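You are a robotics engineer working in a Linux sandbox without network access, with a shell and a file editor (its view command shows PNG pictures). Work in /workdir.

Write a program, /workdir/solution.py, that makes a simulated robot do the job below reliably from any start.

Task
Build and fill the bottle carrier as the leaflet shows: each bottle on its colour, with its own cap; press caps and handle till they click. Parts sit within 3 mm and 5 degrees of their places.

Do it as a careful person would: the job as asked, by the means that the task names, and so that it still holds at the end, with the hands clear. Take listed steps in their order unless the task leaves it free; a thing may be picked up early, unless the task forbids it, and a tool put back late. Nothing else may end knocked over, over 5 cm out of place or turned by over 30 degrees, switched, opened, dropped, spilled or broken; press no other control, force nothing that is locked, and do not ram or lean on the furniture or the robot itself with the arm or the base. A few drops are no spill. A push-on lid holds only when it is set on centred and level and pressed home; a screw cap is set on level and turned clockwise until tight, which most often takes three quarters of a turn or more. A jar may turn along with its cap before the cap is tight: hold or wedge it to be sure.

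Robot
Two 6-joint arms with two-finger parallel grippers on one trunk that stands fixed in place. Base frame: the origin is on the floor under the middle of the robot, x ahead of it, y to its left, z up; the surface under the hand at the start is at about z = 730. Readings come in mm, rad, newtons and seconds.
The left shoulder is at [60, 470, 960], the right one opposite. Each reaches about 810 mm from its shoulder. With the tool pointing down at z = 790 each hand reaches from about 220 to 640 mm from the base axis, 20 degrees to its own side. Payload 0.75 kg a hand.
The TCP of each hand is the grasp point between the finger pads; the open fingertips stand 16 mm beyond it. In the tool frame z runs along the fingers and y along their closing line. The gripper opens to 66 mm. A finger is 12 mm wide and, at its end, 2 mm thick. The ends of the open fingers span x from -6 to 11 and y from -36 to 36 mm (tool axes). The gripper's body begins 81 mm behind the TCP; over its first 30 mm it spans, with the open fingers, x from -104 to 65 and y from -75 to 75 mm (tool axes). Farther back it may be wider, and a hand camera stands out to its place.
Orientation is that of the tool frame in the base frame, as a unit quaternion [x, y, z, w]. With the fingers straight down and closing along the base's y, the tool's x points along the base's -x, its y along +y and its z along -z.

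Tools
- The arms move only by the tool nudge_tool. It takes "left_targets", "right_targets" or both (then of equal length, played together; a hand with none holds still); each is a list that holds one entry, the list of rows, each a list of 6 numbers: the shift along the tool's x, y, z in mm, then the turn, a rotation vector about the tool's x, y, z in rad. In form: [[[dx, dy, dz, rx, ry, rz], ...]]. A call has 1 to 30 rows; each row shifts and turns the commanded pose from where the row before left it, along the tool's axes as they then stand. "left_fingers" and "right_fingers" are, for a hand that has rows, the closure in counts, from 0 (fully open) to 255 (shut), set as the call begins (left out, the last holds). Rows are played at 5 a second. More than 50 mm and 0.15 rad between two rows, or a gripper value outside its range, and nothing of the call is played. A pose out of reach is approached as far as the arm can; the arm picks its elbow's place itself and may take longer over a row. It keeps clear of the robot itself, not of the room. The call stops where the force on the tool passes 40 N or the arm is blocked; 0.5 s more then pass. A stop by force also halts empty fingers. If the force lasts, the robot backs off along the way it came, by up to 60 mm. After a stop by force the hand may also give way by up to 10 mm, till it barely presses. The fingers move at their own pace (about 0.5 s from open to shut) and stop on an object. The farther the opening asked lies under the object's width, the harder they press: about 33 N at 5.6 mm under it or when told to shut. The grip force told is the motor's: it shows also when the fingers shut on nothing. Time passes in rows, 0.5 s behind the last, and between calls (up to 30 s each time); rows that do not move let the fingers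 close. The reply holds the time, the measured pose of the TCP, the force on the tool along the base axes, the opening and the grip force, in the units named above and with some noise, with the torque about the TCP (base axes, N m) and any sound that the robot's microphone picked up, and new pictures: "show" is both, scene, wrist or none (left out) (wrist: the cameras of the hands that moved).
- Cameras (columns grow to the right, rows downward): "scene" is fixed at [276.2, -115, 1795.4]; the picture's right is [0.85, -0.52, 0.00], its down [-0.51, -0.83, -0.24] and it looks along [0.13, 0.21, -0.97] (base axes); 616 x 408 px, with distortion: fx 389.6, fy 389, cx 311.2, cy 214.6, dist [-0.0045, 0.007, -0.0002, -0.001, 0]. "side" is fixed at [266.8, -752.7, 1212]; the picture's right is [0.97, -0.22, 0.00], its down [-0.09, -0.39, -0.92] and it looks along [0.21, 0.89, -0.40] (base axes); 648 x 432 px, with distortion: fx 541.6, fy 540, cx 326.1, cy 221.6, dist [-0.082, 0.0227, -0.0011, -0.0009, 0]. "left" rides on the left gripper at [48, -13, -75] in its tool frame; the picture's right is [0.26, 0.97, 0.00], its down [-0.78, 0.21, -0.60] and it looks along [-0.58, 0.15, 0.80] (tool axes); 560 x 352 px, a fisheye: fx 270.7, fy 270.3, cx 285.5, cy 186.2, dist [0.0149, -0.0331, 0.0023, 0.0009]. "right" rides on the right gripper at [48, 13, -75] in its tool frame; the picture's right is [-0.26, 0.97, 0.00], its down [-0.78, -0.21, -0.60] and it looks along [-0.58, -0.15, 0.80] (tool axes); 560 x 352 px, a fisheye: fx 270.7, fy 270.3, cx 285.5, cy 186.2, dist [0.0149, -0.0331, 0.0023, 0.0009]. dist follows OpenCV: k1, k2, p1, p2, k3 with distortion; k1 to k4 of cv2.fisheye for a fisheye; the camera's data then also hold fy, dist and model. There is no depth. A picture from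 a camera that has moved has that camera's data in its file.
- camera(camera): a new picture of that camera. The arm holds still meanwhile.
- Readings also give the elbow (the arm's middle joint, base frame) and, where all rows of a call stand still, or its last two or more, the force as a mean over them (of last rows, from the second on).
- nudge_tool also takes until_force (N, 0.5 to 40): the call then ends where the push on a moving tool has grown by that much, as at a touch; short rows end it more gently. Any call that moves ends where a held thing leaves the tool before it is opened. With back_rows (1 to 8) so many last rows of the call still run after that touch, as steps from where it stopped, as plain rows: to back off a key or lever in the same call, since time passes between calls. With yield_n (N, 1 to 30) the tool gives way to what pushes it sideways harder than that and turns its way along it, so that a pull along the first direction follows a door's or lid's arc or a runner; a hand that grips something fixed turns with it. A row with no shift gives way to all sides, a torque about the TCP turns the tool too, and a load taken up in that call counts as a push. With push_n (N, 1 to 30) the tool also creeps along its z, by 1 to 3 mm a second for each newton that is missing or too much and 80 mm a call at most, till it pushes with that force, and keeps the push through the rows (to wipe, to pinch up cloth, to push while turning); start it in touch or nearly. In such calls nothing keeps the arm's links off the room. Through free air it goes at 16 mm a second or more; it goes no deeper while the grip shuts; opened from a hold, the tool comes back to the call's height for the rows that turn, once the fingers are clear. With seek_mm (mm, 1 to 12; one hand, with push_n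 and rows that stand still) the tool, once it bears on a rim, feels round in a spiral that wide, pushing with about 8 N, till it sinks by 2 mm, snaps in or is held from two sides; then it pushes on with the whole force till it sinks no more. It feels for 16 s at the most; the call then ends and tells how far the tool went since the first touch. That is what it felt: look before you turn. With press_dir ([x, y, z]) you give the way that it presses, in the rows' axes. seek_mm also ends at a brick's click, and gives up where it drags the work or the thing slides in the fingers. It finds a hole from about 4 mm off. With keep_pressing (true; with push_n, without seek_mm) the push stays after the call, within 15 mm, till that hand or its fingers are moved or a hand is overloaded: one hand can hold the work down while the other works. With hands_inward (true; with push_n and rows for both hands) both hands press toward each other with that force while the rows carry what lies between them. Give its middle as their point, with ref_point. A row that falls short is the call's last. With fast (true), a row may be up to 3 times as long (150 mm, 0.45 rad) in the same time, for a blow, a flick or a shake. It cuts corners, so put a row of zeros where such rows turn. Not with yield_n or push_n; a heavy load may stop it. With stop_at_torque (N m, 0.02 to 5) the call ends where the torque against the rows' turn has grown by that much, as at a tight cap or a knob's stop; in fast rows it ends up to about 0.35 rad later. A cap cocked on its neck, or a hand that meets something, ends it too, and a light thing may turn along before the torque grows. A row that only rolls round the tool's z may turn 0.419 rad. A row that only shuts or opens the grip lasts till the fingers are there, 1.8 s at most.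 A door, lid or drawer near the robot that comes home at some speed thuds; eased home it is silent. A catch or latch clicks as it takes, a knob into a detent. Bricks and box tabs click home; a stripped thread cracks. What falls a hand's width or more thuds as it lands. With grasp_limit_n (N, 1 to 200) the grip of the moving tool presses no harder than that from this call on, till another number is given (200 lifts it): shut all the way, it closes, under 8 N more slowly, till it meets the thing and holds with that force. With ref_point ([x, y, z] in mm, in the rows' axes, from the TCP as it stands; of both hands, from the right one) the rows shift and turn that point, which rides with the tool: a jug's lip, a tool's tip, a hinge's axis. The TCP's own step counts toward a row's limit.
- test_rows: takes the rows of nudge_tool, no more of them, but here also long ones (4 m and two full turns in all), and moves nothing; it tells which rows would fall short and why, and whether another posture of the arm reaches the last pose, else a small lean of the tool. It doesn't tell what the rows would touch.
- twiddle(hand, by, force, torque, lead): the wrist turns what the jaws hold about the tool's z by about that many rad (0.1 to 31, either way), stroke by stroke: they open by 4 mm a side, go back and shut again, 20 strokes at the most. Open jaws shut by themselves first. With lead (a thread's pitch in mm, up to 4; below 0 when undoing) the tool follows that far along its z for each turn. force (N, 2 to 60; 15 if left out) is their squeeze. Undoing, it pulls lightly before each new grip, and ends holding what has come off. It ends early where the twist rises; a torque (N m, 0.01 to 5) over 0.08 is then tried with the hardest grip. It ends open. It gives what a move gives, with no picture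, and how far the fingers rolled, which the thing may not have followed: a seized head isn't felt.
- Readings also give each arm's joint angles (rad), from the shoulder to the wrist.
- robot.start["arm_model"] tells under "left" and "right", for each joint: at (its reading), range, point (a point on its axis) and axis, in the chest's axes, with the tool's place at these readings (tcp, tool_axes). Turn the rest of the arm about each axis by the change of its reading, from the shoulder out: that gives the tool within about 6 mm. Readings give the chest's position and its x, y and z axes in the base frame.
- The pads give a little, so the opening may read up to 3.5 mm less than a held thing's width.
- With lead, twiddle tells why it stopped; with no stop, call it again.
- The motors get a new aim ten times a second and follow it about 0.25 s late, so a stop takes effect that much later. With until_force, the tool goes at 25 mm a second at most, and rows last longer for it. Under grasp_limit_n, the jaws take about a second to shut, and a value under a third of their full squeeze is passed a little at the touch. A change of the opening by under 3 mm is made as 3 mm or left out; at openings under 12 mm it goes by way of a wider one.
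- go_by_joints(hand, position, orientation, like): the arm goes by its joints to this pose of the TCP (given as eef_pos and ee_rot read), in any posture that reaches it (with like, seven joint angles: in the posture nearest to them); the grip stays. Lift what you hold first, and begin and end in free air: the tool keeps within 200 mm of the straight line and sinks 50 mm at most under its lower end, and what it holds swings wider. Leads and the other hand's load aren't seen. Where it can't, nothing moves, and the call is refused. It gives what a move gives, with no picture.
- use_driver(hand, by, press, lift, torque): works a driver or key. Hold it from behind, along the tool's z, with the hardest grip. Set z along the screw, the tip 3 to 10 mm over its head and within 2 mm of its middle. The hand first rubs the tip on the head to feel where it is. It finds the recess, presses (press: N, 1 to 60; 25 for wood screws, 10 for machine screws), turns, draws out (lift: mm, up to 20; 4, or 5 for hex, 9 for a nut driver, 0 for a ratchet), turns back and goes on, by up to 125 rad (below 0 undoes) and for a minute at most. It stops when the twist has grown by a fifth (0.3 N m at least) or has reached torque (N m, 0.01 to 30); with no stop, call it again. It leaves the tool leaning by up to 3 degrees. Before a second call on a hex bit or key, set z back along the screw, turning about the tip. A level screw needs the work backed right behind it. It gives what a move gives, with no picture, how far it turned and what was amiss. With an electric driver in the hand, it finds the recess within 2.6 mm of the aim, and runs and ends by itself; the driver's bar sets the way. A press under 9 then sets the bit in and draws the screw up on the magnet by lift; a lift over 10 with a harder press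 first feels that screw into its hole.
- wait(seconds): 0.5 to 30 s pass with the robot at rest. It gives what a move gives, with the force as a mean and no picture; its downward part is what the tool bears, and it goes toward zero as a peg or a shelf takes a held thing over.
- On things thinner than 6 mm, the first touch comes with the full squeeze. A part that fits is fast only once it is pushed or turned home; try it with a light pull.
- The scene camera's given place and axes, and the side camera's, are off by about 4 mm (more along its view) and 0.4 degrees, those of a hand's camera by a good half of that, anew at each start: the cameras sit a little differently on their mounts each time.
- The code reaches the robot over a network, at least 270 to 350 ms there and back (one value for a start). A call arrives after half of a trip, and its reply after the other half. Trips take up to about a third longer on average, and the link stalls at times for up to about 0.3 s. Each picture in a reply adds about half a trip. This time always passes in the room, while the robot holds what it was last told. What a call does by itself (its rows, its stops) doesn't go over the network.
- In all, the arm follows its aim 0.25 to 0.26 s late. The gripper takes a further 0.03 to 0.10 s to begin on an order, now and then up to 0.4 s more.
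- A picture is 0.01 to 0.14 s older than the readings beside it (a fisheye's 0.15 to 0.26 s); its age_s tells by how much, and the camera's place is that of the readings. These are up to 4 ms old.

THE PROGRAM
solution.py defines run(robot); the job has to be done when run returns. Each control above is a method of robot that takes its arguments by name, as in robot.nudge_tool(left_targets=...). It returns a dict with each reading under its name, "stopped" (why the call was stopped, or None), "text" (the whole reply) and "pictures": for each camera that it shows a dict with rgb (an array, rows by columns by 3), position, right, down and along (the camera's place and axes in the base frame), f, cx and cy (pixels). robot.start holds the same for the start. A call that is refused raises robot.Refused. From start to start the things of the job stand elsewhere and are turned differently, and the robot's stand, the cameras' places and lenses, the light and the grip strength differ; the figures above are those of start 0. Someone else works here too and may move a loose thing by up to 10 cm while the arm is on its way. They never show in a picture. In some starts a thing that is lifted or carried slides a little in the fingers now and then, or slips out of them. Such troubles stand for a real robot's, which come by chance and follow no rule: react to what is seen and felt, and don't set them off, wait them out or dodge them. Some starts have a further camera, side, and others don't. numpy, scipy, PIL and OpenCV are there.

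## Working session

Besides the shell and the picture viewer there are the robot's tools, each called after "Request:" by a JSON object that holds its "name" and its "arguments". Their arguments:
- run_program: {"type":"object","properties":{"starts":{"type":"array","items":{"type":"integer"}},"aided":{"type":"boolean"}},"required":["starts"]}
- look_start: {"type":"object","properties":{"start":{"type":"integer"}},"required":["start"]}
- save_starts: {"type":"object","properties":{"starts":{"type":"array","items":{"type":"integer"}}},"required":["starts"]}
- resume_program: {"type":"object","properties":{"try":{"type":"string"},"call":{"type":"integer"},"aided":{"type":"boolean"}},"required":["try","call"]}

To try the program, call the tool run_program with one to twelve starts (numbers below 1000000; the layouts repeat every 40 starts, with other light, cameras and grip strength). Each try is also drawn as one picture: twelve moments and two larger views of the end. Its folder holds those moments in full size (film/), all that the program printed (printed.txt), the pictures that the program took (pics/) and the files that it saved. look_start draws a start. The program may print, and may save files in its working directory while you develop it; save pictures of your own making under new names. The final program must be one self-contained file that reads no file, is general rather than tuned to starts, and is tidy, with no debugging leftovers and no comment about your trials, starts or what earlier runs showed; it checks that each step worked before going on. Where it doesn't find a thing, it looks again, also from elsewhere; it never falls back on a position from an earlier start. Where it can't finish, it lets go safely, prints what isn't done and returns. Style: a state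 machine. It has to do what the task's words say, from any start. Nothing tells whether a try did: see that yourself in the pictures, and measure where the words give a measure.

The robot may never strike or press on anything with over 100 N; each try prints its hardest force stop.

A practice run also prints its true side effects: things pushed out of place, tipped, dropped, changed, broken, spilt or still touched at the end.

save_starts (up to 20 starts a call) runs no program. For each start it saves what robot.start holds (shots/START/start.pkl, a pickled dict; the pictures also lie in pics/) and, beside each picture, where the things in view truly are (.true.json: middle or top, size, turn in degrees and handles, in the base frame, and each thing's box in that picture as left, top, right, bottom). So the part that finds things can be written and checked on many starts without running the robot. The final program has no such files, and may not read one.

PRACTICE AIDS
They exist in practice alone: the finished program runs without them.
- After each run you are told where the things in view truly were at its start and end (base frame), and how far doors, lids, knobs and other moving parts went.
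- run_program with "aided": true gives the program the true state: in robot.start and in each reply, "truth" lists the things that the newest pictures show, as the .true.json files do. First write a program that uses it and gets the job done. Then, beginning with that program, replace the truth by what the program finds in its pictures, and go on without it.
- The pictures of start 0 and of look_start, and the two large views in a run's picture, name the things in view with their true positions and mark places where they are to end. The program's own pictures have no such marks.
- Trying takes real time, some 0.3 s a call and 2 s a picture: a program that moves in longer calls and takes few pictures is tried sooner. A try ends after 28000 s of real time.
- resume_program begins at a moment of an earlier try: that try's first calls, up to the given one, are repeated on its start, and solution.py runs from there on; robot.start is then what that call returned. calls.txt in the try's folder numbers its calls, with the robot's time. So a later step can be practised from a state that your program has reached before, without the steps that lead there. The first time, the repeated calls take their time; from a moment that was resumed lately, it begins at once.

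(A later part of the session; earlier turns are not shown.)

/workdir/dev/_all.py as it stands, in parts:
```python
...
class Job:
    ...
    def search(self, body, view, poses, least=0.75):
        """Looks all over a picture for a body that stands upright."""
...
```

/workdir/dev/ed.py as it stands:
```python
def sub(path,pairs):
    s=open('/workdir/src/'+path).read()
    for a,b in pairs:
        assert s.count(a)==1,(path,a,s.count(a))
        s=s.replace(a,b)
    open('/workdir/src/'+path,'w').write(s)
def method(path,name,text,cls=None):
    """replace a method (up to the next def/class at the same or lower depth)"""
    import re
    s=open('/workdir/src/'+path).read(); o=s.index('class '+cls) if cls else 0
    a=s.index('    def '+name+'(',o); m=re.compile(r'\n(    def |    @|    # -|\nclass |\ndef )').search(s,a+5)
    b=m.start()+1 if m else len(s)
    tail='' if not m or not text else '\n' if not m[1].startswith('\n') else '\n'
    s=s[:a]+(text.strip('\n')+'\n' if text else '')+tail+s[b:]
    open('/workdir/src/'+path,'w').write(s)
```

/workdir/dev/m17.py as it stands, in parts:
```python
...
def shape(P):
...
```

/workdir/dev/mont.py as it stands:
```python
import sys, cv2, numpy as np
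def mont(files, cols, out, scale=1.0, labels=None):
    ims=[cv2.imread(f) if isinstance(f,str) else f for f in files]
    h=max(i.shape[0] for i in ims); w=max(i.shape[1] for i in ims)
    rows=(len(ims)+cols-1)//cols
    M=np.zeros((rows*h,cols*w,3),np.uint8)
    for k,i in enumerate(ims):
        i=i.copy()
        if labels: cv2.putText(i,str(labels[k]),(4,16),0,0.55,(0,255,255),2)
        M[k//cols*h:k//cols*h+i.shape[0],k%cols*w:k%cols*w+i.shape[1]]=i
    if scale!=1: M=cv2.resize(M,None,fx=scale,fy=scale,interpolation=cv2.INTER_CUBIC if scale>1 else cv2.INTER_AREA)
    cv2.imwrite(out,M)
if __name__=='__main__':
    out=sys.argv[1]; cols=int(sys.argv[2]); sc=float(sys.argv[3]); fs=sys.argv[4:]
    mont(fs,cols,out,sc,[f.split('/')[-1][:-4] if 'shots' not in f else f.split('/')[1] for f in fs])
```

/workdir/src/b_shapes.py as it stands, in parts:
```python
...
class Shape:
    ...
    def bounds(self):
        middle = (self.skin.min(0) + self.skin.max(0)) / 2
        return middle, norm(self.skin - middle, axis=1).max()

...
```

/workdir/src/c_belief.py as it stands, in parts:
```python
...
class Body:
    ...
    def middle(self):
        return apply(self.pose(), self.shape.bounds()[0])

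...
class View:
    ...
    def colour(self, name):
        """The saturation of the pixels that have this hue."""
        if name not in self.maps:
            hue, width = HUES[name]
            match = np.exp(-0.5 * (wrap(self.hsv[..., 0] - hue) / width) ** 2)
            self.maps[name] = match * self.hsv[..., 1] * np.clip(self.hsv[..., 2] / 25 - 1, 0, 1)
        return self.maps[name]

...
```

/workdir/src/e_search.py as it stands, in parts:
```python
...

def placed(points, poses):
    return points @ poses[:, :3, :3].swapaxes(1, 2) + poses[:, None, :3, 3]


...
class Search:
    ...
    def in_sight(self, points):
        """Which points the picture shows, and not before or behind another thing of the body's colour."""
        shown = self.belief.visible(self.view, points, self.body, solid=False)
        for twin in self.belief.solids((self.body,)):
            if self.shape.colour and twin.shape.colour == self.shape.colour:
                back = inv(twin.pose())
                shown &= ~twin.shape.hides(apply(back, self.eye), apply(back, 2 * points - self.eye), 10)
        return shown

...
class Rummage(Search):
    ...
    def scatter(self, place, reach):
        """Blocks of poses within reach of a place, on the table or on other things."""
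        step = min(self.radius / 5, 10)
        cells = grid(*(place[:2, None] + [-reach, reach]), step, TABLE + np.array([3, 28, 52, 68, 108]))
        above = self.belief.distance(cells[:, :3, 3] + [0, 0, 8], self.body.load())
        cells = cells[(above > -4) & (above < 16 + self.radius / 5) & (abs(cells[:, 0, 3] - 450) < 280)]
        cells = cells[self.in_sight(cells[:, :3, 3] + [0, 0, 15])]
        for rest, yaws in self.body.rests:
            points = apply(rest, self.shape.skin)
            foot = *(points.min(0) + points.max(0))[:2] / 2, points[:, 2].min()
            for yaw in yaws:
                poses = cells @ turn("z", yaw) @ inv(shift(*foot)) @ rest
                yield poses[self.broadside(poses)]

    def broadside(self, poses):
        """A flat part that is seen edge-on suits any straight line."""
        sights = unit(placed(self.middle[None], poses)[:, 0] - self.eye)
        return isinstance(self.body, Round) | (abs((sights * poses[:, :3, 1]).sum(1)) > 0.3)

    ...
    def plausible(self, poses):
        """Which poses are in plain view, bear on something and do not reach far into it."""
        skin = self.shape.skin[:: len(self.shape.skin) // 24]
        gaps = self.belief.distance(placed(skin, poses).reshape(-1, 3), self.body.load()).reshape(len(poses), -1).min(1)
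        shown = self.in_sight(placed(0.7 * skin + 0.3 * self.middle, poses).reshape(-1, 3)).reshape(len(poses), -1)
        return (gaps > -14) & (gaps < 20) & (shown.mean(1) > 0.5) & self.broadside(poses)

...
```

View /tmp/m.png

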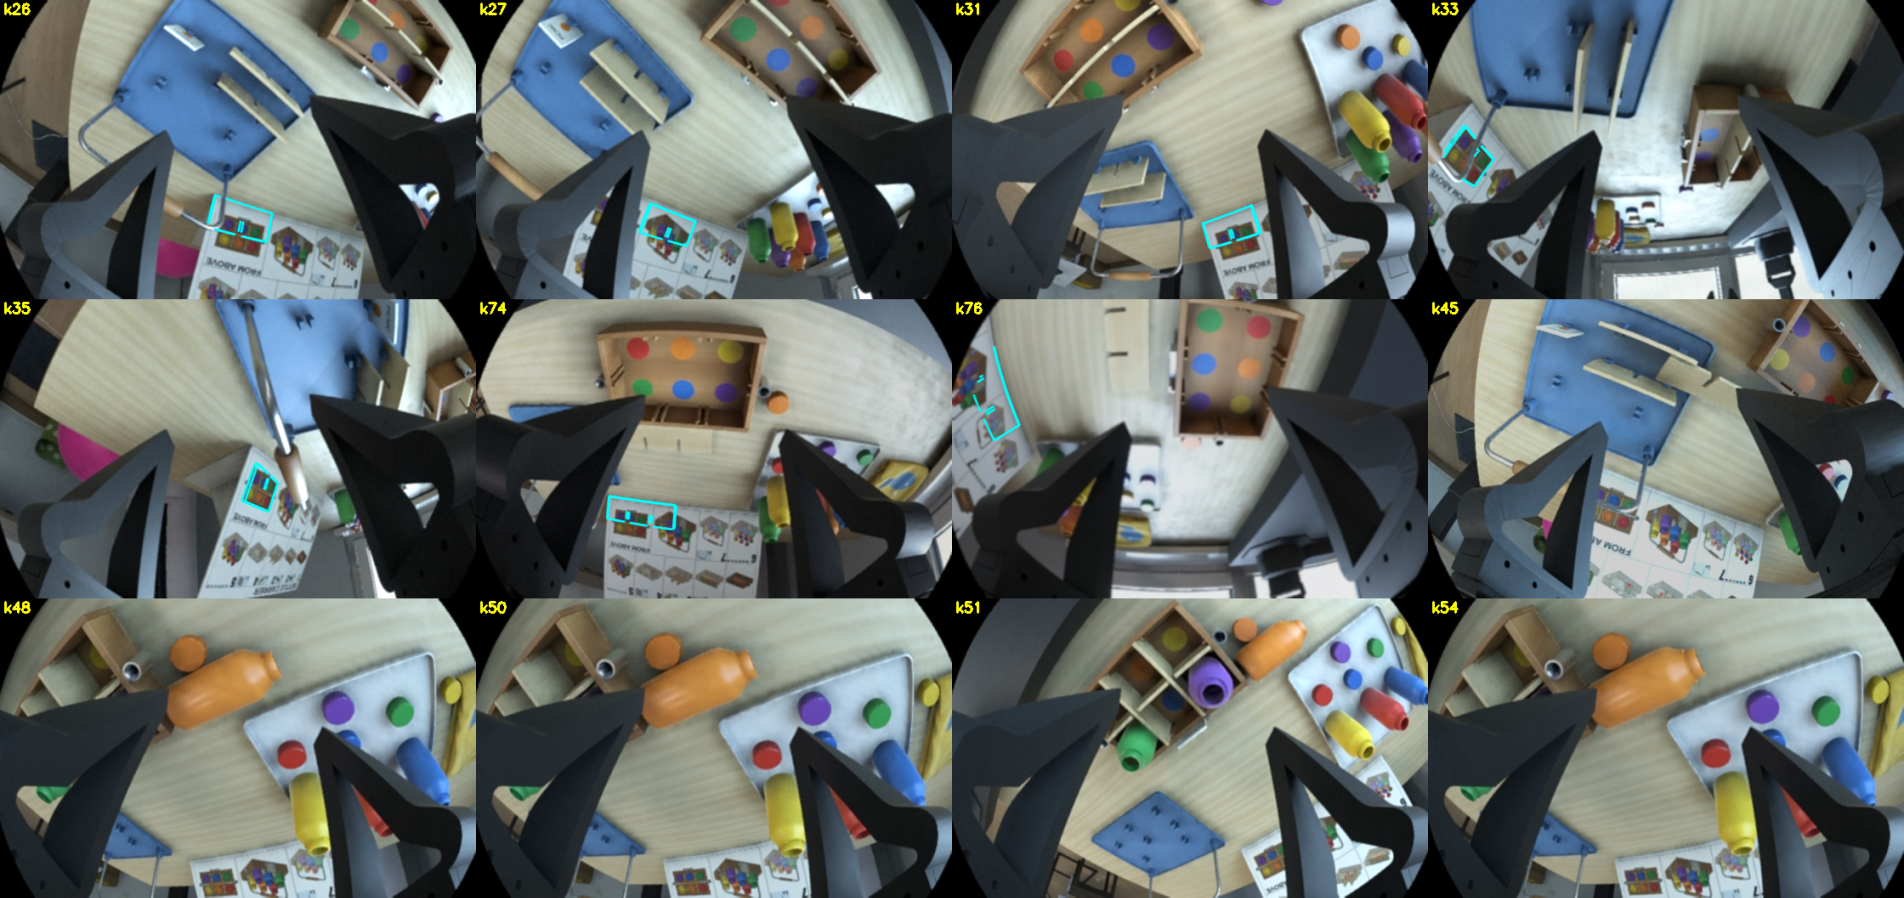

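```bash
cd /workdir/dev; python - <<'E'
from ed import *
sub('e_search.py',[('''        """Which points the picture shows, and not before or behind another thing of the body's colour."""''','''        """Which points the picture shows, and not in front of a larger thing of the body's colour."""'''),
('''            if self.shape.colour and twin.shape.colour == self.shape.colour:''','''            if self.shape.colour and twin.shape.colour == self.shape.colour and twin.shape.bounds()[1] > self.radius:'''),
('''        cells = cells[(above > -4) & (above < 16 + self.radius / 5) & (abs(cells[:, 0, 3] - 450) < 280)]''','''        cells = cells[(above > -4) & (above < 16 + self.radius / 5) & (cells[:, 0, 3] < FARTHEST)]'''),
('''        """Which poses are in plain view, bear on something and do not reach far into it."""''','''        """Which poses are within reach and in plain view, bear on something and do not reach far into it."""'''),
('''        return (gaps > -14) & (gaps < 20) & (shown.mean(1) > 0.5) & self.broadside(poses)''','''        near = placed(self.middle[None], poses)[:, 0, 0] < FARTHEST
        return near & (gaps > -14) & (gaps < 20) & (shown.mean(1) > 0.5) & self.broadside(poses)'''),
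('''def placed(points''','''FARTHEST = 670.0


def placed(points''')])
E
export OMP_NUM_THREADS=1; (timeout 560 python -u x_rum2.py "[26,27,30,31,33,35,41,74,76,2]" > /tmp/a.txt 2>&1 &) ; timeout 560 python -u x_rum2.py "range(46,56)" > /tmp/b.txt 2>&1; sleep 15; cat /tmp/a.txt /tmp/b.txt | sort -n | cut -c1-150; cd ..; cat dev/log.sh dev/brief.sh; grep -n "==\|: the\|EMUL" runs/029_start25/out.txt | awk -F: '{print $2 $3}' | cut -c1-70 | sed -n '18,200p' | awk '{printf "%s; ", $0}' | sed 's/ t=[0-9]* real=[0-9]* cpu=[0-9]*//g; s/== //g'
```

```text
2 23 169 short divider 91 442 4s FALSE m1.9 q0.85 n148 f1.0 p1 d90 s75 | m1.0 q0.78 n141 f1.0 p1 d91 s105 | m0.0 q0.51 n135 f1.0 p1 d259 s150
26 26 122 short divider 0 329 5s NONE m0.0 q0.69 n157 f0.5 p1 d73 s90 | m0.0 q0.68 n156 f0.5 p1 d82 s89 | m0.0 q0.68 n156 f0.5 p1 d91 s90
27 26 124 short divider 0 332 4s GOOD m2.1 q0.96 n77 f0.9 p1 d17 s52 | m1.0 q0.85 n60 f0.8 p1 d16 s81 | m0.0 q0.77 n137 f0.9 p0 d72 s155
30 26 157 short divider 0 330 5s FALSE m1.7 q0.88 n108 f0.8 p1 d26 s53 | m0.8 q0.82 n60 f0.8 p1 d18 s75 | m0.5 q0.76 n113 f0.8 p1 d217 s47
31 26 164 short divider 0 436 4s NONE m0.0 q0.71 n65 f1.0 p0 d19 s54 | m0.0 q0.68 n148 f0.5 p1 d114 s105 | m0.0 q0.62 n163 f0.9 p1 d230 s117
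33 26 174 short divider 0 263 4s FALSE m0.7 q0.76 n166 f0.9 p1 d145 s66 | m0.3 q0.74 n88 f0.8 p1 d149 s63 | m0.3 q0.73 n147 f0.8 p1 d150 s19
35 26 201 short divider 0 343 3s NONE m0.0 q0.65 n124 f0.9 p0 d68 s47 | m0.0 q0.60 n127 f0.8 p1 d65 s131 | m0.0 q0.59 n89 f1.0 p1 d38 s142
41 26 237 short divider 0 388 4s FALSE m2.9 q0.98 n109 f1.0 p1 d50 s1 | m2.8 q0.97 n108 f1.0 p1 d53 s2 | m0.7 q0.78 n130 f0.7 p1 d77 s16
46 28 278 orange bottle 90 316 4s NONE m0.0 q0.67 n92 f1.0 p1 d11 s85 | m0.0 q0.67 n92 f1.0 p1 d9 s85 | m0.0 q0.67 n92 f1.0 p1 d11 s85
47 28 280 orange bottle 90 313 4s GOOD m0.3 q0.73 n83 f0.9 p1 d9 s73 | m0.0 q0.58 n116 f0.9 p1 d8 s100 | m0.0 q0.55 n117 f0.9 p1 d7 s101
48 28 282 orange bottle 90 214 2s GOOD m2.0 q0.90 n108 f0.9 p1 d8 s92 | m1.7 q0.87 n107 f0.9 p1 d9 s92 | m1.2 q0.82 n106 f0.9 p1 d9 s91
49 28 290 orange bottle 90 360 3s GOOD m2.9 q0.96 n128 f1.0 p1 d8 s89 | m2.6 q0.94 n128 f1.0 p1 d7 s88 | m2.5 q0.92 n128 f1.0 p1 d7 s88
50 28 292 orange bottle 90 211 2s GOOD m1.7 q0.87 n107 f0.9 p1 d9 s92 | m1.4 q0.84 n108 f0.9 p1 d8 s91 | m1.4 q0.84 n108 f0.9 p1 d8 s91
51 28 297 orange bottle 90 335 4s GOOD m2.3 q0.93 n107 f0.9 p1 d7 s87 | m2.3 q0.93 n102 f0.9 p1 d7 s86 | m0.5 q0.76 n96 f1.0 p1 d8 s77
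52 28 299 orange bottle 90 371 4s NONE m0.0 q0.60 n52 f0.7 p1 d130 s34 | m0.0 q0.59 n59 f0.9 p1 d13 s95 | m0.0 q0.59 n54 f0.7 p1 d127 s34
53 28 303 orange bottle 90 394 4s GOOD m0.2 q0.73 n70 f0.9 p1 d11 s118 | m0.0 q0.73 n70 f1.0 p0 d21 s117 | m0.0 q0.63 n106 f0.9 p1 d42 s19
54 28 307 orange bottle 90 213 2s GOOD m1.3 q0.83 n103 f0.9 p1 d6 s94 | m1.2 q0.82 n108 f0.9 p1 d9 s93 | m1.0 q0.81 n108 f0.9 p1 d10 s93
55 28 309 orange bottle 90 211 2s GOOD m1.6 q0.88 n85 f0.9 p1 d7 s90 | m0.0 q0.64 n115 f0.8 p1 d7 s89 | m0.0 q0.63 n115 f0.8 p1 d6 s89
74 30 126 long divider 90 425 4s FALSE m0.5 q0.74 n159 f1.0 p1 d73 s144 | m0.0 q0.70 n154 f0.9 p1 d94 s106 | m0.0 q0.60 n108 f1.0 p0 d169 s100
76 30 136 long divider 90 324 4s NONE m0.0 q0.68 n215 f1.0 p1 d228 s100 | m0.0 q0.67 n96 f0.9 p1 d253 s91 | m0.0 q0.61 n112 f0.8 p0 d248 s97
#!/bin/bash
# dev/log.sh run from_call to_call : compact log
awk -v a=$2 -v b=$3 '/^== /{n=$2} /^   [0-9]+ /{n=$1} (n>=a&&n<=b&&!/^END/){print}' /workdir/runs/$1/out.txt | sed 's/  */ /g; s/\[ /[/g; s/ \]/]/g; s/-0\. /0 /g; s/-0\.\]/0]/g; s/0\. /0 /g' | cut -c1-170
#!/bin/bash
# dev/brief.sh run from to : moves and texts only, plus observations of the current part
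/workdir/dev/log.sh $1 $2 $3 | awk '/^== /{k=($5 ~ /^t=/) ? $4 : $4" "$5; print $1,$2,$3,$4,$5; next} /^ obs /{ if (index($0,"obs " k)==0) next; if (prev==$2 $3 $4) next; prev=$2 $3 $4} {print}' | sed 's/ t[0-9]* to//; s/\. / /g; s/\.\]/]/g' | cut -c1-${4:-130}
130 release short divider; 134 check short divider; 134 choose short divider; 134 grasp short divider; 143 carry short divider; 152 insert short divider; 161 release short divider; 165 check short divider; 165 choose short divider; 165 grasp name plate; grasp the name plate is not as it was seen; 171 recover name plate; 173 locate name plate; 177 choose name plate; 177 grasp name plate; 186 carry name plate; 195 insert name plate; 209 release name plate; 213 check name plate; 213 choose name plate; 213 grasp green bottle; 226 carry green bottle; 235 insert green bottle; 243 centre green bottle; 245 release green bottle; 249 check green bottle; 249 choose green bottle; 249 grasp purple bottle; 257 carry purple bottle; EMULATED DROP purple bottle [478. 144. 949.] 14 28; 263 recover purple bottle; 264 locate purple bottle; 300 choose purple bottle; 300 grasp purple bottle; 309 hand_over purple bottle; 325 carry purple bottle; 334 insert purple bottle; 337 centre purple bottle; 337 release purple bottle; 341 check purple bottle; 341 choose purple bottle; 341 grasp orange bottle; 354 carry orange bottle; 363 insert orange bottle; 366 centre orange bottle; 368 release orange bottle; 372 check orange bottle; 372 choose orange bottle; 372 grasp yellow bottle; 381 carry yellow bottle; EMULATED DROP yellow bottle [380.  98. 944.] 15 27; 387 recover yellow bottle; 388 locate yellow bottle; 412 choose yellow bottle; 412 grasp yellow bottle; 423 hand_over yellow bottle; 439 carry yellow bottle; carry the right arm has no free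 way; 439 recover yellow bottle; 440 carry yellow bottle; carry the right arm has no free way; 440 recover yellow bottle; 441 carry yellow bottle; carry the right arm has no free way; 441 recover yellow bottle; 442 put_down yellow bottle; 447 locate yellow bottle; 450 choose yellow bottle; 450 grasp yellow bottle; 459 carry yellow bottle; 468 insert yellow bottle; 473 centre yellow bottle; 477 release yellow bottle; 481 check yellow bottle; 481 choose yellow bottle; 481 grasp red bottle; 494 carry red bottle; 503 insert red bottle; 509 centre red bottle; 511 release red bottle; 515 check red bottle; 515 choose red bottle; 515 grasp blue bottle; 524 carry blue bottle; 532 insert blue bottle; 535 centre blue bottle; 535 release blue bottle; 539 check blue bottle; 539 choose blue bottle; 539 grasp red cap; 548 carry red cap; 556 insert red cap; 562 insert red cap; 568 release red cap; 572 check red cap; 572 press red cap; 583 check red cap; 583 choose red cap; 583 grasp orange cap; 594 carry orange cap; 601 insert orange cap; 609 release orange cap; release the orange cap is not where it was left; 613 recover orange cap; 613 locate orange cap; 619 choose orange cap; 619 grasp orange cap; grasp the orange cap is not as it was seen; 625 recover orange cap; 627 locate orange cap; 630 choose orange cap; 630 grasp orange cap; grasp the orange cap is not as it was seen; 636 recover orange cap; 
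```

```bash
cd /workdir; dev/log.sh 029_start25 165 177; dev/brief.sh 029_start25 423 447; dev/brief.sh 029_start25 583 636
```

```text
== 165 check short divider t=337 real=366 cpu=30
CHECK short divider True False [-0.7 -0.3 -0.2 -0.2 -0.1 -0.1] 
== 165 choose short divider t=337 real=366 cpu=30
== 165 grasp name plate t=337 real=367 cpu=30
 167 r fingers 150 w 26.9 F 0.2
 168 r t349 to [445. -326. 870.] err [0.6 0.8 2.9] 0.4d F [4. 3. -1.] 
 obs name plate 0169r q=0.55 [0.8 -1.8 0.1 0.1 -0.3 -0.6]
 obs name plate 0169r q=0.53 [0.9 -2. 0.1 0 -0.3 -0.8]
 obs name plate 0169r q=0.53 [0.9 -2. 0.1 0 -0.3 -0.8]
 170 r t351 to [445. -336. 818.] err [0.2 0.4 1.] 0.1d F [1. 1. 2.] 
 obs name plate 0171r q=0.48 [0.4 -0.3 0 0 0.1 -0.1]
 obs name plate 0171r q=0.48 [0.5 -0.3 0 0 0.1 -0.2]
 obs name plate 0171r q=0.50 [3. 0.6 -0.1 -0.1 -0.4 -4.4]
grasp: the name plate is not as it was seen
== 171 recover name plate t=351 real=379 cpu=31
 172 r fingers 104 w 38.9 F 0.1
 173 r t356 to [446. -336. 888.] err [-0.4 -0.4 0.7] 0.4d F [0 -1. -4.] 
== 173 locate name plate t=356 real=381 cpu=31
 174 l t360 to [300 330 1000.] err [-0.2 2.6 -0.2] 0.4d F [1. -1. 0] 
 175 r t365 to [416. -368. 985.] err [0.3 0.8 0.4] 0.2d F [1. 0 -3.] 
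 176 r fingers 0 w 65.7 F 0.1
 obs name plate 0177r q=0.72 [0.1 0.2 0 0 0.2 -0.1]
 obs name plate 0177r q=0.71 [0.7 0.7 -0.1 0 0.1 -0.6]
 obs handle 0177r q=0.87 [0.1 0 0 0 -0.1 0.1]
 obs name plate 0177r q=0.71 [-0.1 0.1 0 0 0.2 -0.1]
== 177 choose name plate t=367 real=390 cpu=32
== 177 grasp name plate t=367 real=390 cpu=32
 423 l [506 107 873] err [-0.2 0.5 -0.4] 0.2d F [2 0 -3] 
== 423 hand_over yellow bottle
 obs yellow bottle 0424l q=0.65 [-0.6 0.8 1.1 0.3 2.5 0]
 425 l [374 59 1157] err [0.5 0 -0.9] 0.6d F [2 -4 2] 
 obs yellow bottle 0426l q=0.81 [0 0 -0.1 0.1 -0.1 0]
 428 r fingers 15 w 61.7 F 0.0
 429 r [345 -55 1231] err [-2.5 -0.5 -0.8] 0.2d F [-2 -2 -2] 
 obs yellow bottle 0430r q=0.95 [1 -0.9 -1 0.2 -0.7 0]
 431 r [362 -13 1203] err [1.1 -0.8 -0.6] 0.4d F [-3 -4 -2] 
 obs yellow bottle 0432r q=0.89 [-0.1 0.1 -0.3 0 -0.1 0]
 433 r [369 5 1191] err [-1.8 0.1 -1.5] 0.3d F [-3 -4 -2] 
 434 r [369 5 1191] err [2 -0.7 -0.8] 0.4d F [-4 -4 -4] 
 435 r [369 5 1191] err [0.9 -0.1 -0.9] 0.6d F [-2 -2 -3] 
 436 r fingers 254 w 47.9 F 33.0
 437 l fingers 15 w 62.2 F 0.0
 438 l [319 106 1192] err [0.1 0.4 -0.8] 0.7d F [2 -4 2] 
 439 l [300 330 1000] err [0.7 0.2 0.2] 1.0d F [0 0 2] 
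== 439 carry yellow bottle
carry: the right arm has no free way
== 439 recover yellow bottle
 440 r [370 6 1192] err [0.6 0.1 -1.6] 0.2d F [-3 -5 1] 
== 440 carry yellow bottle
carry: the right arm has no free way
== 440 recover yellow bottle
 441 r [371 6 1190] err [0.1 0.2 -0.2] 0.1d F [-2 -3 0] 
== 441 carry yellow bottle
carry: the right arm has no free way
== 441 recover yellow bottle
 442 r [371 6 1190] err [0 0 0.1] 0.0d F [-3 -2 1] 
== 442 put_down yellow bottle
 443 r [299 -162 854] err [-1.4 0.5 1.2] 0.5d F [0 0 1] 
 444 r [299 -162 819] err [0.6 1 -0.5] 0.2d F [1 0 1] 
 445 r [299 -162 813] err [0.5 1 1.9] 0.5d F [-2 -2 10] 2
 446 r fingers 15 w 61.7 F 0.1
 447 r [298 -162 881] err [0.9 0.9 0.5] 0.2d F [0 -1 -4] 
== 447 locate yellow bottle
== 583 check red cap
CHECK red cap True True [0 0 0 0 0 0] [0.5 0.2 0]
== 583 choose red cap
== 583 grasp orange cap
 585 l fingers 54 w 52.5 F 0.1
 587 l [409 194 831] err [-2.7 2.9 -0.1] 0.4d F [1 -1 1] 
 obs orange cap 0588l q=0.82 [-0.3 0 0 0 0 0]
 589 l [408 194 778] err [-0.5 2.6 -1] 0.5d F [1 -1 1] 
 obs orange cap 0590l q=0.84 [-0.3 0 0 0 0 0]
 591 l [408 194 756] err [-1.3 3 -1.7] 0.7d F [1 0 1] 
 592 l [408 194 756] err [-0.2 0.1 -3] 0.7d F [-2 1 5] 
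 593 l fingers 254 w 37.0 F 33.0
 594 l [407 193 793] err [-0.7 0.2 0.1] 0.2d F [1 0 -6] 
== 594 carry orange cap
 595 l [294 -13 896] err [5.3 4.3 -3.9] 0.5d F [-2 6 -1] 
 obs orange cap 0597l+0598r q=0.60 [0.8 -0.8 0.5 -2 -0.1 0]
 599 l [284 12 872] err [4.7 -0.2 1.3] 0.3d F [-2 5 1] [3.8 2.8 23.3]
 obs orange cap 0600l+0601r q=0.65 [-0.1 0.2 0.4 -0.5 0.4 0]
== 601 insert orange cap
 602 l [284 12 867] err [3.4 -0.9 3.5] 0.5d F [0 2 4] [3.2 1.4 20.5]
 603 l [284 12 867] err [0.8 -0.7 -0.4] 0.4d F [-1 5 3] [1.1 0 16.6]
 604 l [284 12 867] err [0.5 -0.7 -0.6] 0.6d F [2 -2 3] [0.9 -0.2 16.3]
 605 l [284 12 863] err [0 -0.6 1.5] 0.8d F [4 -6 12] [0.4 -0.5 14.9]
 606 l [284 12 860] err [0 -0.7 4.5] 0.8d F [2 0 13] [0.4 -0.6 14.9]
 607 l [284 12 860] err [0 -0.7 4.4] 0.8d F [2 -1 16] 4 [0.5 -0.6 14.8]
 608 l [284 12 860] err [-0.1 -0.8 4.3] 0.8d F [0 1 18] 8 [0.4 -0.7 14.7]
 609 l [284 12 864] err [-0.5 -0.2 0.1] 0.8d F [5 -7 10] [-0.2 -0.5 14.8]
== 609 release orange cap
 610 l fingers 74 w 47.2 F 0.1
 611 l [283 11 925] err [-1.6 -0.7 3.2] 0.7d F [0 0 -2] 
 obs orange cap 0612l+0613r q=0.51 [0.1 0.1 0 0.3 -0.1 0]
release: the orange cap is not where it was left
== 613 recover orange cap
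== 613 locate orange cap
 614 r [300 -330 1000] err [-0.4 -1.8 3.2] 0.4d F [4 2 2] 
 615 l [274 64 994] err [0.1 -1.9 1.2] 0.4d F [3 -7 2] 
 616 l fingers 0 w 65.9 F 0.2
 obs orange cap 0617l q=0.46 [-0.3 0 0 0 0.1 0]
 618 l [182 54 974] err [-0.4 -1.4 1.5] 0.7d F [2 -6 1] 
 obs orange cap 0619l q=0.41 [0 -0.3 0 0 0.1 0]
== 619 choose orange cap
== 619 grasp orange cap
 621 l fingers 54 w 52.1 F 0.2
 622 l [347 347 825] err [2.2 -0.9 2] 0.4d F [3 -2 -1] 
 obs orange cap 0623l q=0.85 [-3.8 -8.7 0.3 0 0 0]
 624 l [343 338 773] err [0 -2 0.5] 0.4d F [0 -1 2] 
 obs orange cap 0625l q=0.37 [2.2 -0.2 0 0 0 0]
grasp: the orange cap is not as it was seen
== 625 recover orange cap
 626 l fingers 7 w 64.0 F 0.0
 627 l [342 336 843] err [2 -2.2 -0.3] 0.4d F [0 0 -4] 
== 627 locate orange cap
 628 l [304 369 994] err [1.2 -0.4 1] 0.6d F [1 0 -2] 
 629 l fingers 0 w 64.0 F 0.1
 obs orange cap 0630l q=0.92 [0 -0.1 0 0 0 0]
== 630 choose orange cap
== 630 grasp orange cap
 632 l fingers 54 w 52.1 F 0.1
 633 l [343 338 826] err [0 -1.6 0.1] 0.2d F [1 0 1] 
 obs orange cap 0634l q=0.71 [0.3 0.3 0.1 0 0 0]
 635 l [343 338 773] err [1 0.8 0] 0.1d F [1 0 1] 
 obs orange cap 0636l q=0.37 [1.6 -1.1 0 0 0 0]
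grasp: the orange cap is not as it was seen
== 636 recover orange cap
```

```bash
cd /workdir; ls runs/029_start25/ov | tr '\n' ' ' | tail -c 500; cd dev; python mont.py /tmp/m.png 4 .56 $(ls ../runs/029_start25/ov/{0168,0169,0170,0171,0587,0588,0589,0590,0591,0592,0596,0597,0598,0599,0600,0601,0612,0613,0623,0624,0625}*.jpg 2>/dev/null)
```

```text
0450r.jpg 0454r.jpg 0456r.jpg 0464l.jpg 0465r.jpg 0467l.jpg 0468r.jpg 0480l.jpg 0481r.jpg 0487l.jpg 0489l.jpg 0499l.jpg 0500r.jpg 0502l.jpg 0503r.jpg 0514l.jpg 0515r.jpg 0518l.jpg 0520l.jpg 0528l.jpg 0529r.jpg 0531l.jpg 0532r.jpg 0538l.jpg 0539r.jpg 0543l.jpg 0545l.jpg 0552l.jpg 0553r.jpg 0555l.jpg 0556r.jpg 0571l.jpg 0572r.jpg 0582l.jpg 0583r.jpg 0588l.jpg 0590l.jpg 0597l.jpg 0598r.jpg 0600l.jpg 0601r.jpg 0612l.jpg 0613r.jpg 0617l.jpg 0619l.jpg 0623l.jpg 0625l.jpg 0630l.jpg 0634l.jpg 0636l.jpg 
```

View /tmp/m.png

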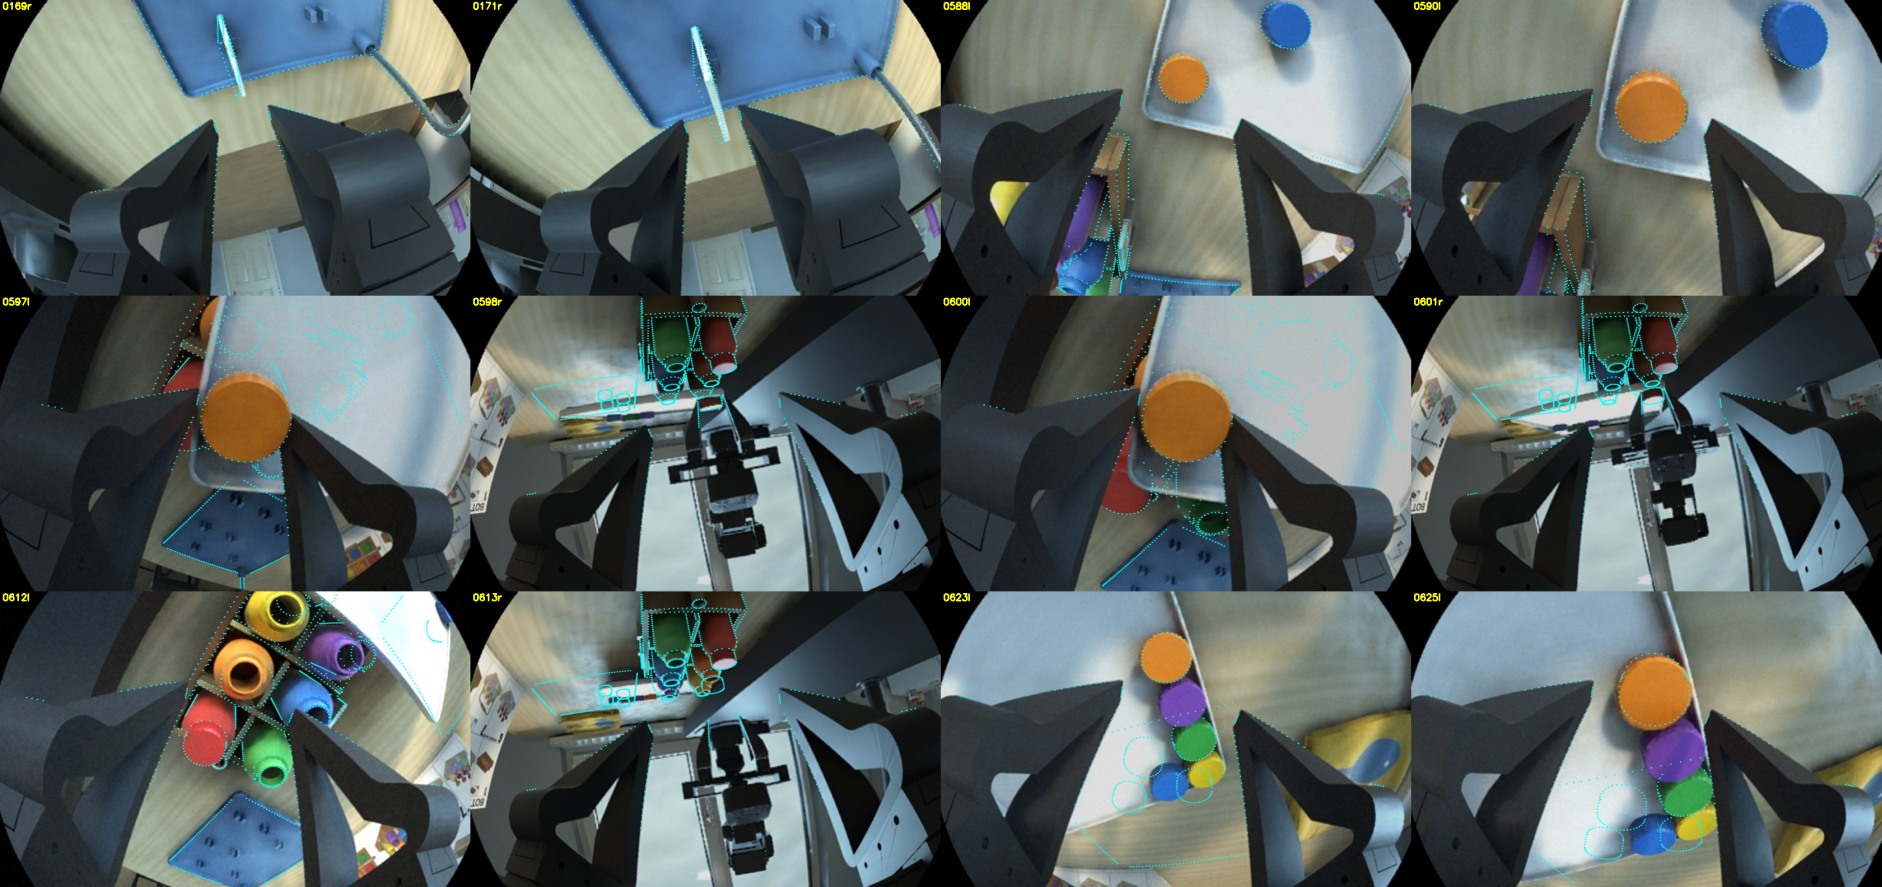

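```bash
cd /workdir; python - <<'E'
import glob,re,collections,numpy as np
W=collections.defaultdict(list); Q=collections.defaultdict(list)
for f in sorted(glob.glob('runs/02[789]_start*/out.txt')):
    st=''
    for l in open(f):
        if l.startswith('=='): x=l.split(); st=x[2]; nm=re.sub(r' t=.*','',' '.join(x[3:])).split()[-1] if not x[3].startswith('t=') else 'wall'
        m=re.search(r'fingers 25[45] w ([\d.]+)',l)
        if m and st in('grasp','draw','hand_over'): W[nm].append(float(m[1]))
        m=re.search(r'obs name plate \S+ q=([\d.]+)',l)
        if m and nm=='plate' and st in('grasp','carry','release'): Q[f[5:8],st].append(float(m[1]))
for k,v in W.items(): print(k,len(v),np.sort(v)[:4],np.median(v),np.sort(v)[-6:])
for k,v in Q.items(): print(k,len(v),np.percentile(v,[0,10,50,90]).round(2))
E
grep -n "room(\|gripper_shape(" src/*.py
```

```text
wall 33 [7.6 7.6 7.6 7.6] 7.8 [7.8 7.8 7.8 7.8 7.8 7.8]
divider 93 [0. 0. 0. 0.] 3.8 [4.  4.  4.  4.1 4.2 4.7]
plate 21 [2.6 2.7 2.7 2.7] 2.9 [2.9 2.9 2.9 2.9 3.  3. ]
bottle 162 [47. 47. 47. 47.] 48.4 [48.6 48.6 48.6 48.6 48.6 48.6]
cap 120 [33.3 33.3 33.3 33.4] 33.8 [34.  34.1 34.1 34.1 36.5 37. ]
handle 21 [14.8 14.8 15.  15.2] 15.6 [15.7 15.8 15.8 16.8 16.9 17.2]
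('027', 'grasp') 18 [0.65 0.65 0.9  0.98]
('027', 'carry') 20 [0.73 0.75 0.84 0.93]
('027', 'release') 11 [0.69 0.74 0.91 0.96]
('028', 'grasp') 24 [0.84 0.88 0.95 0.98]
('028', 'carry') 30 [0.7  0.76 0.88 0.96]
('028', 'release') 12 [0.81 0.83 0.9  0.97]
('029', 'grasp') 16 [0.45 0.46 0.54 0.73]
('029', 'carry') 6 [0.73 0.74 0.8  0.86]
('029', 'release') 2 [0.85 0.86 0.89 0.92]
src/b_shapes.py:274:def gripper_shape(width):
src/d_arm.py:131:        self.hand.shape = gripper_shape(round(self.width * 2) / 2)
src/d_arm.py:153:        return self.room([self.pose()])[0] < 25
src/d_arm.py:177:    def room(self, poses, width=None, skip=()):
src/d_arm.py:179:        movers = [(self.hand.shape if width is None else gripper_shape(width), np.eye(4))]
src/d_arm.py:345:            return way if (self.room(poses) >= np.minimum(18, (ends - 2 + 0.3 * near).min(1))).all() else []
src/d_arm.py:348:        ends = self.room([start, goal])
src/d_arm.py:356:            if ((way := crossing(up, over)) and self.room(between(over, goal, 20)).min() > min(ends[1] - 3, 10)
src/d_arm.py:357:                    and self.room(between(start, out, 20) + between(out, up, 20)).min() > min(ends[0], 0) - 3):
src/d_arm.py:395:            if self.strain(pose) < 2 and self.room([pose], self.OPEN)[0] > 30 and self.go(pose):
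src/f_job.py:308:                tight = np.flatnonzero(arm.room(poses, 40, (carrier, *arm.fellow.limbs)) < 12)
src/f_job.py:379:            rooms[within] = arm.room([poses[i] for i in within], width, (*part.load(), *arm.fellow.limbs))
src/f_job.py:415:        hand = [(gripper_shape(min(Arm.OPEN, part.girth + part.play)), np.eye(4))]
src/f_job.py:442:                free = np.isfinite(merit) and taker.room(way, Arm.OPEN, (*part.load(), giver.hand)).min() > 30
src/f_job.py:485:        rooms = watcher.room(posts, Arm.OPEN)
src/f_job.py:488:                rooms = np.minimum(rooms, watcher.room(posts, Arm.OPEN))
src/f_job.py:753:        rooms = arm.room(shift(z=40) @ spots, None, arm.fellow.limbs)
```

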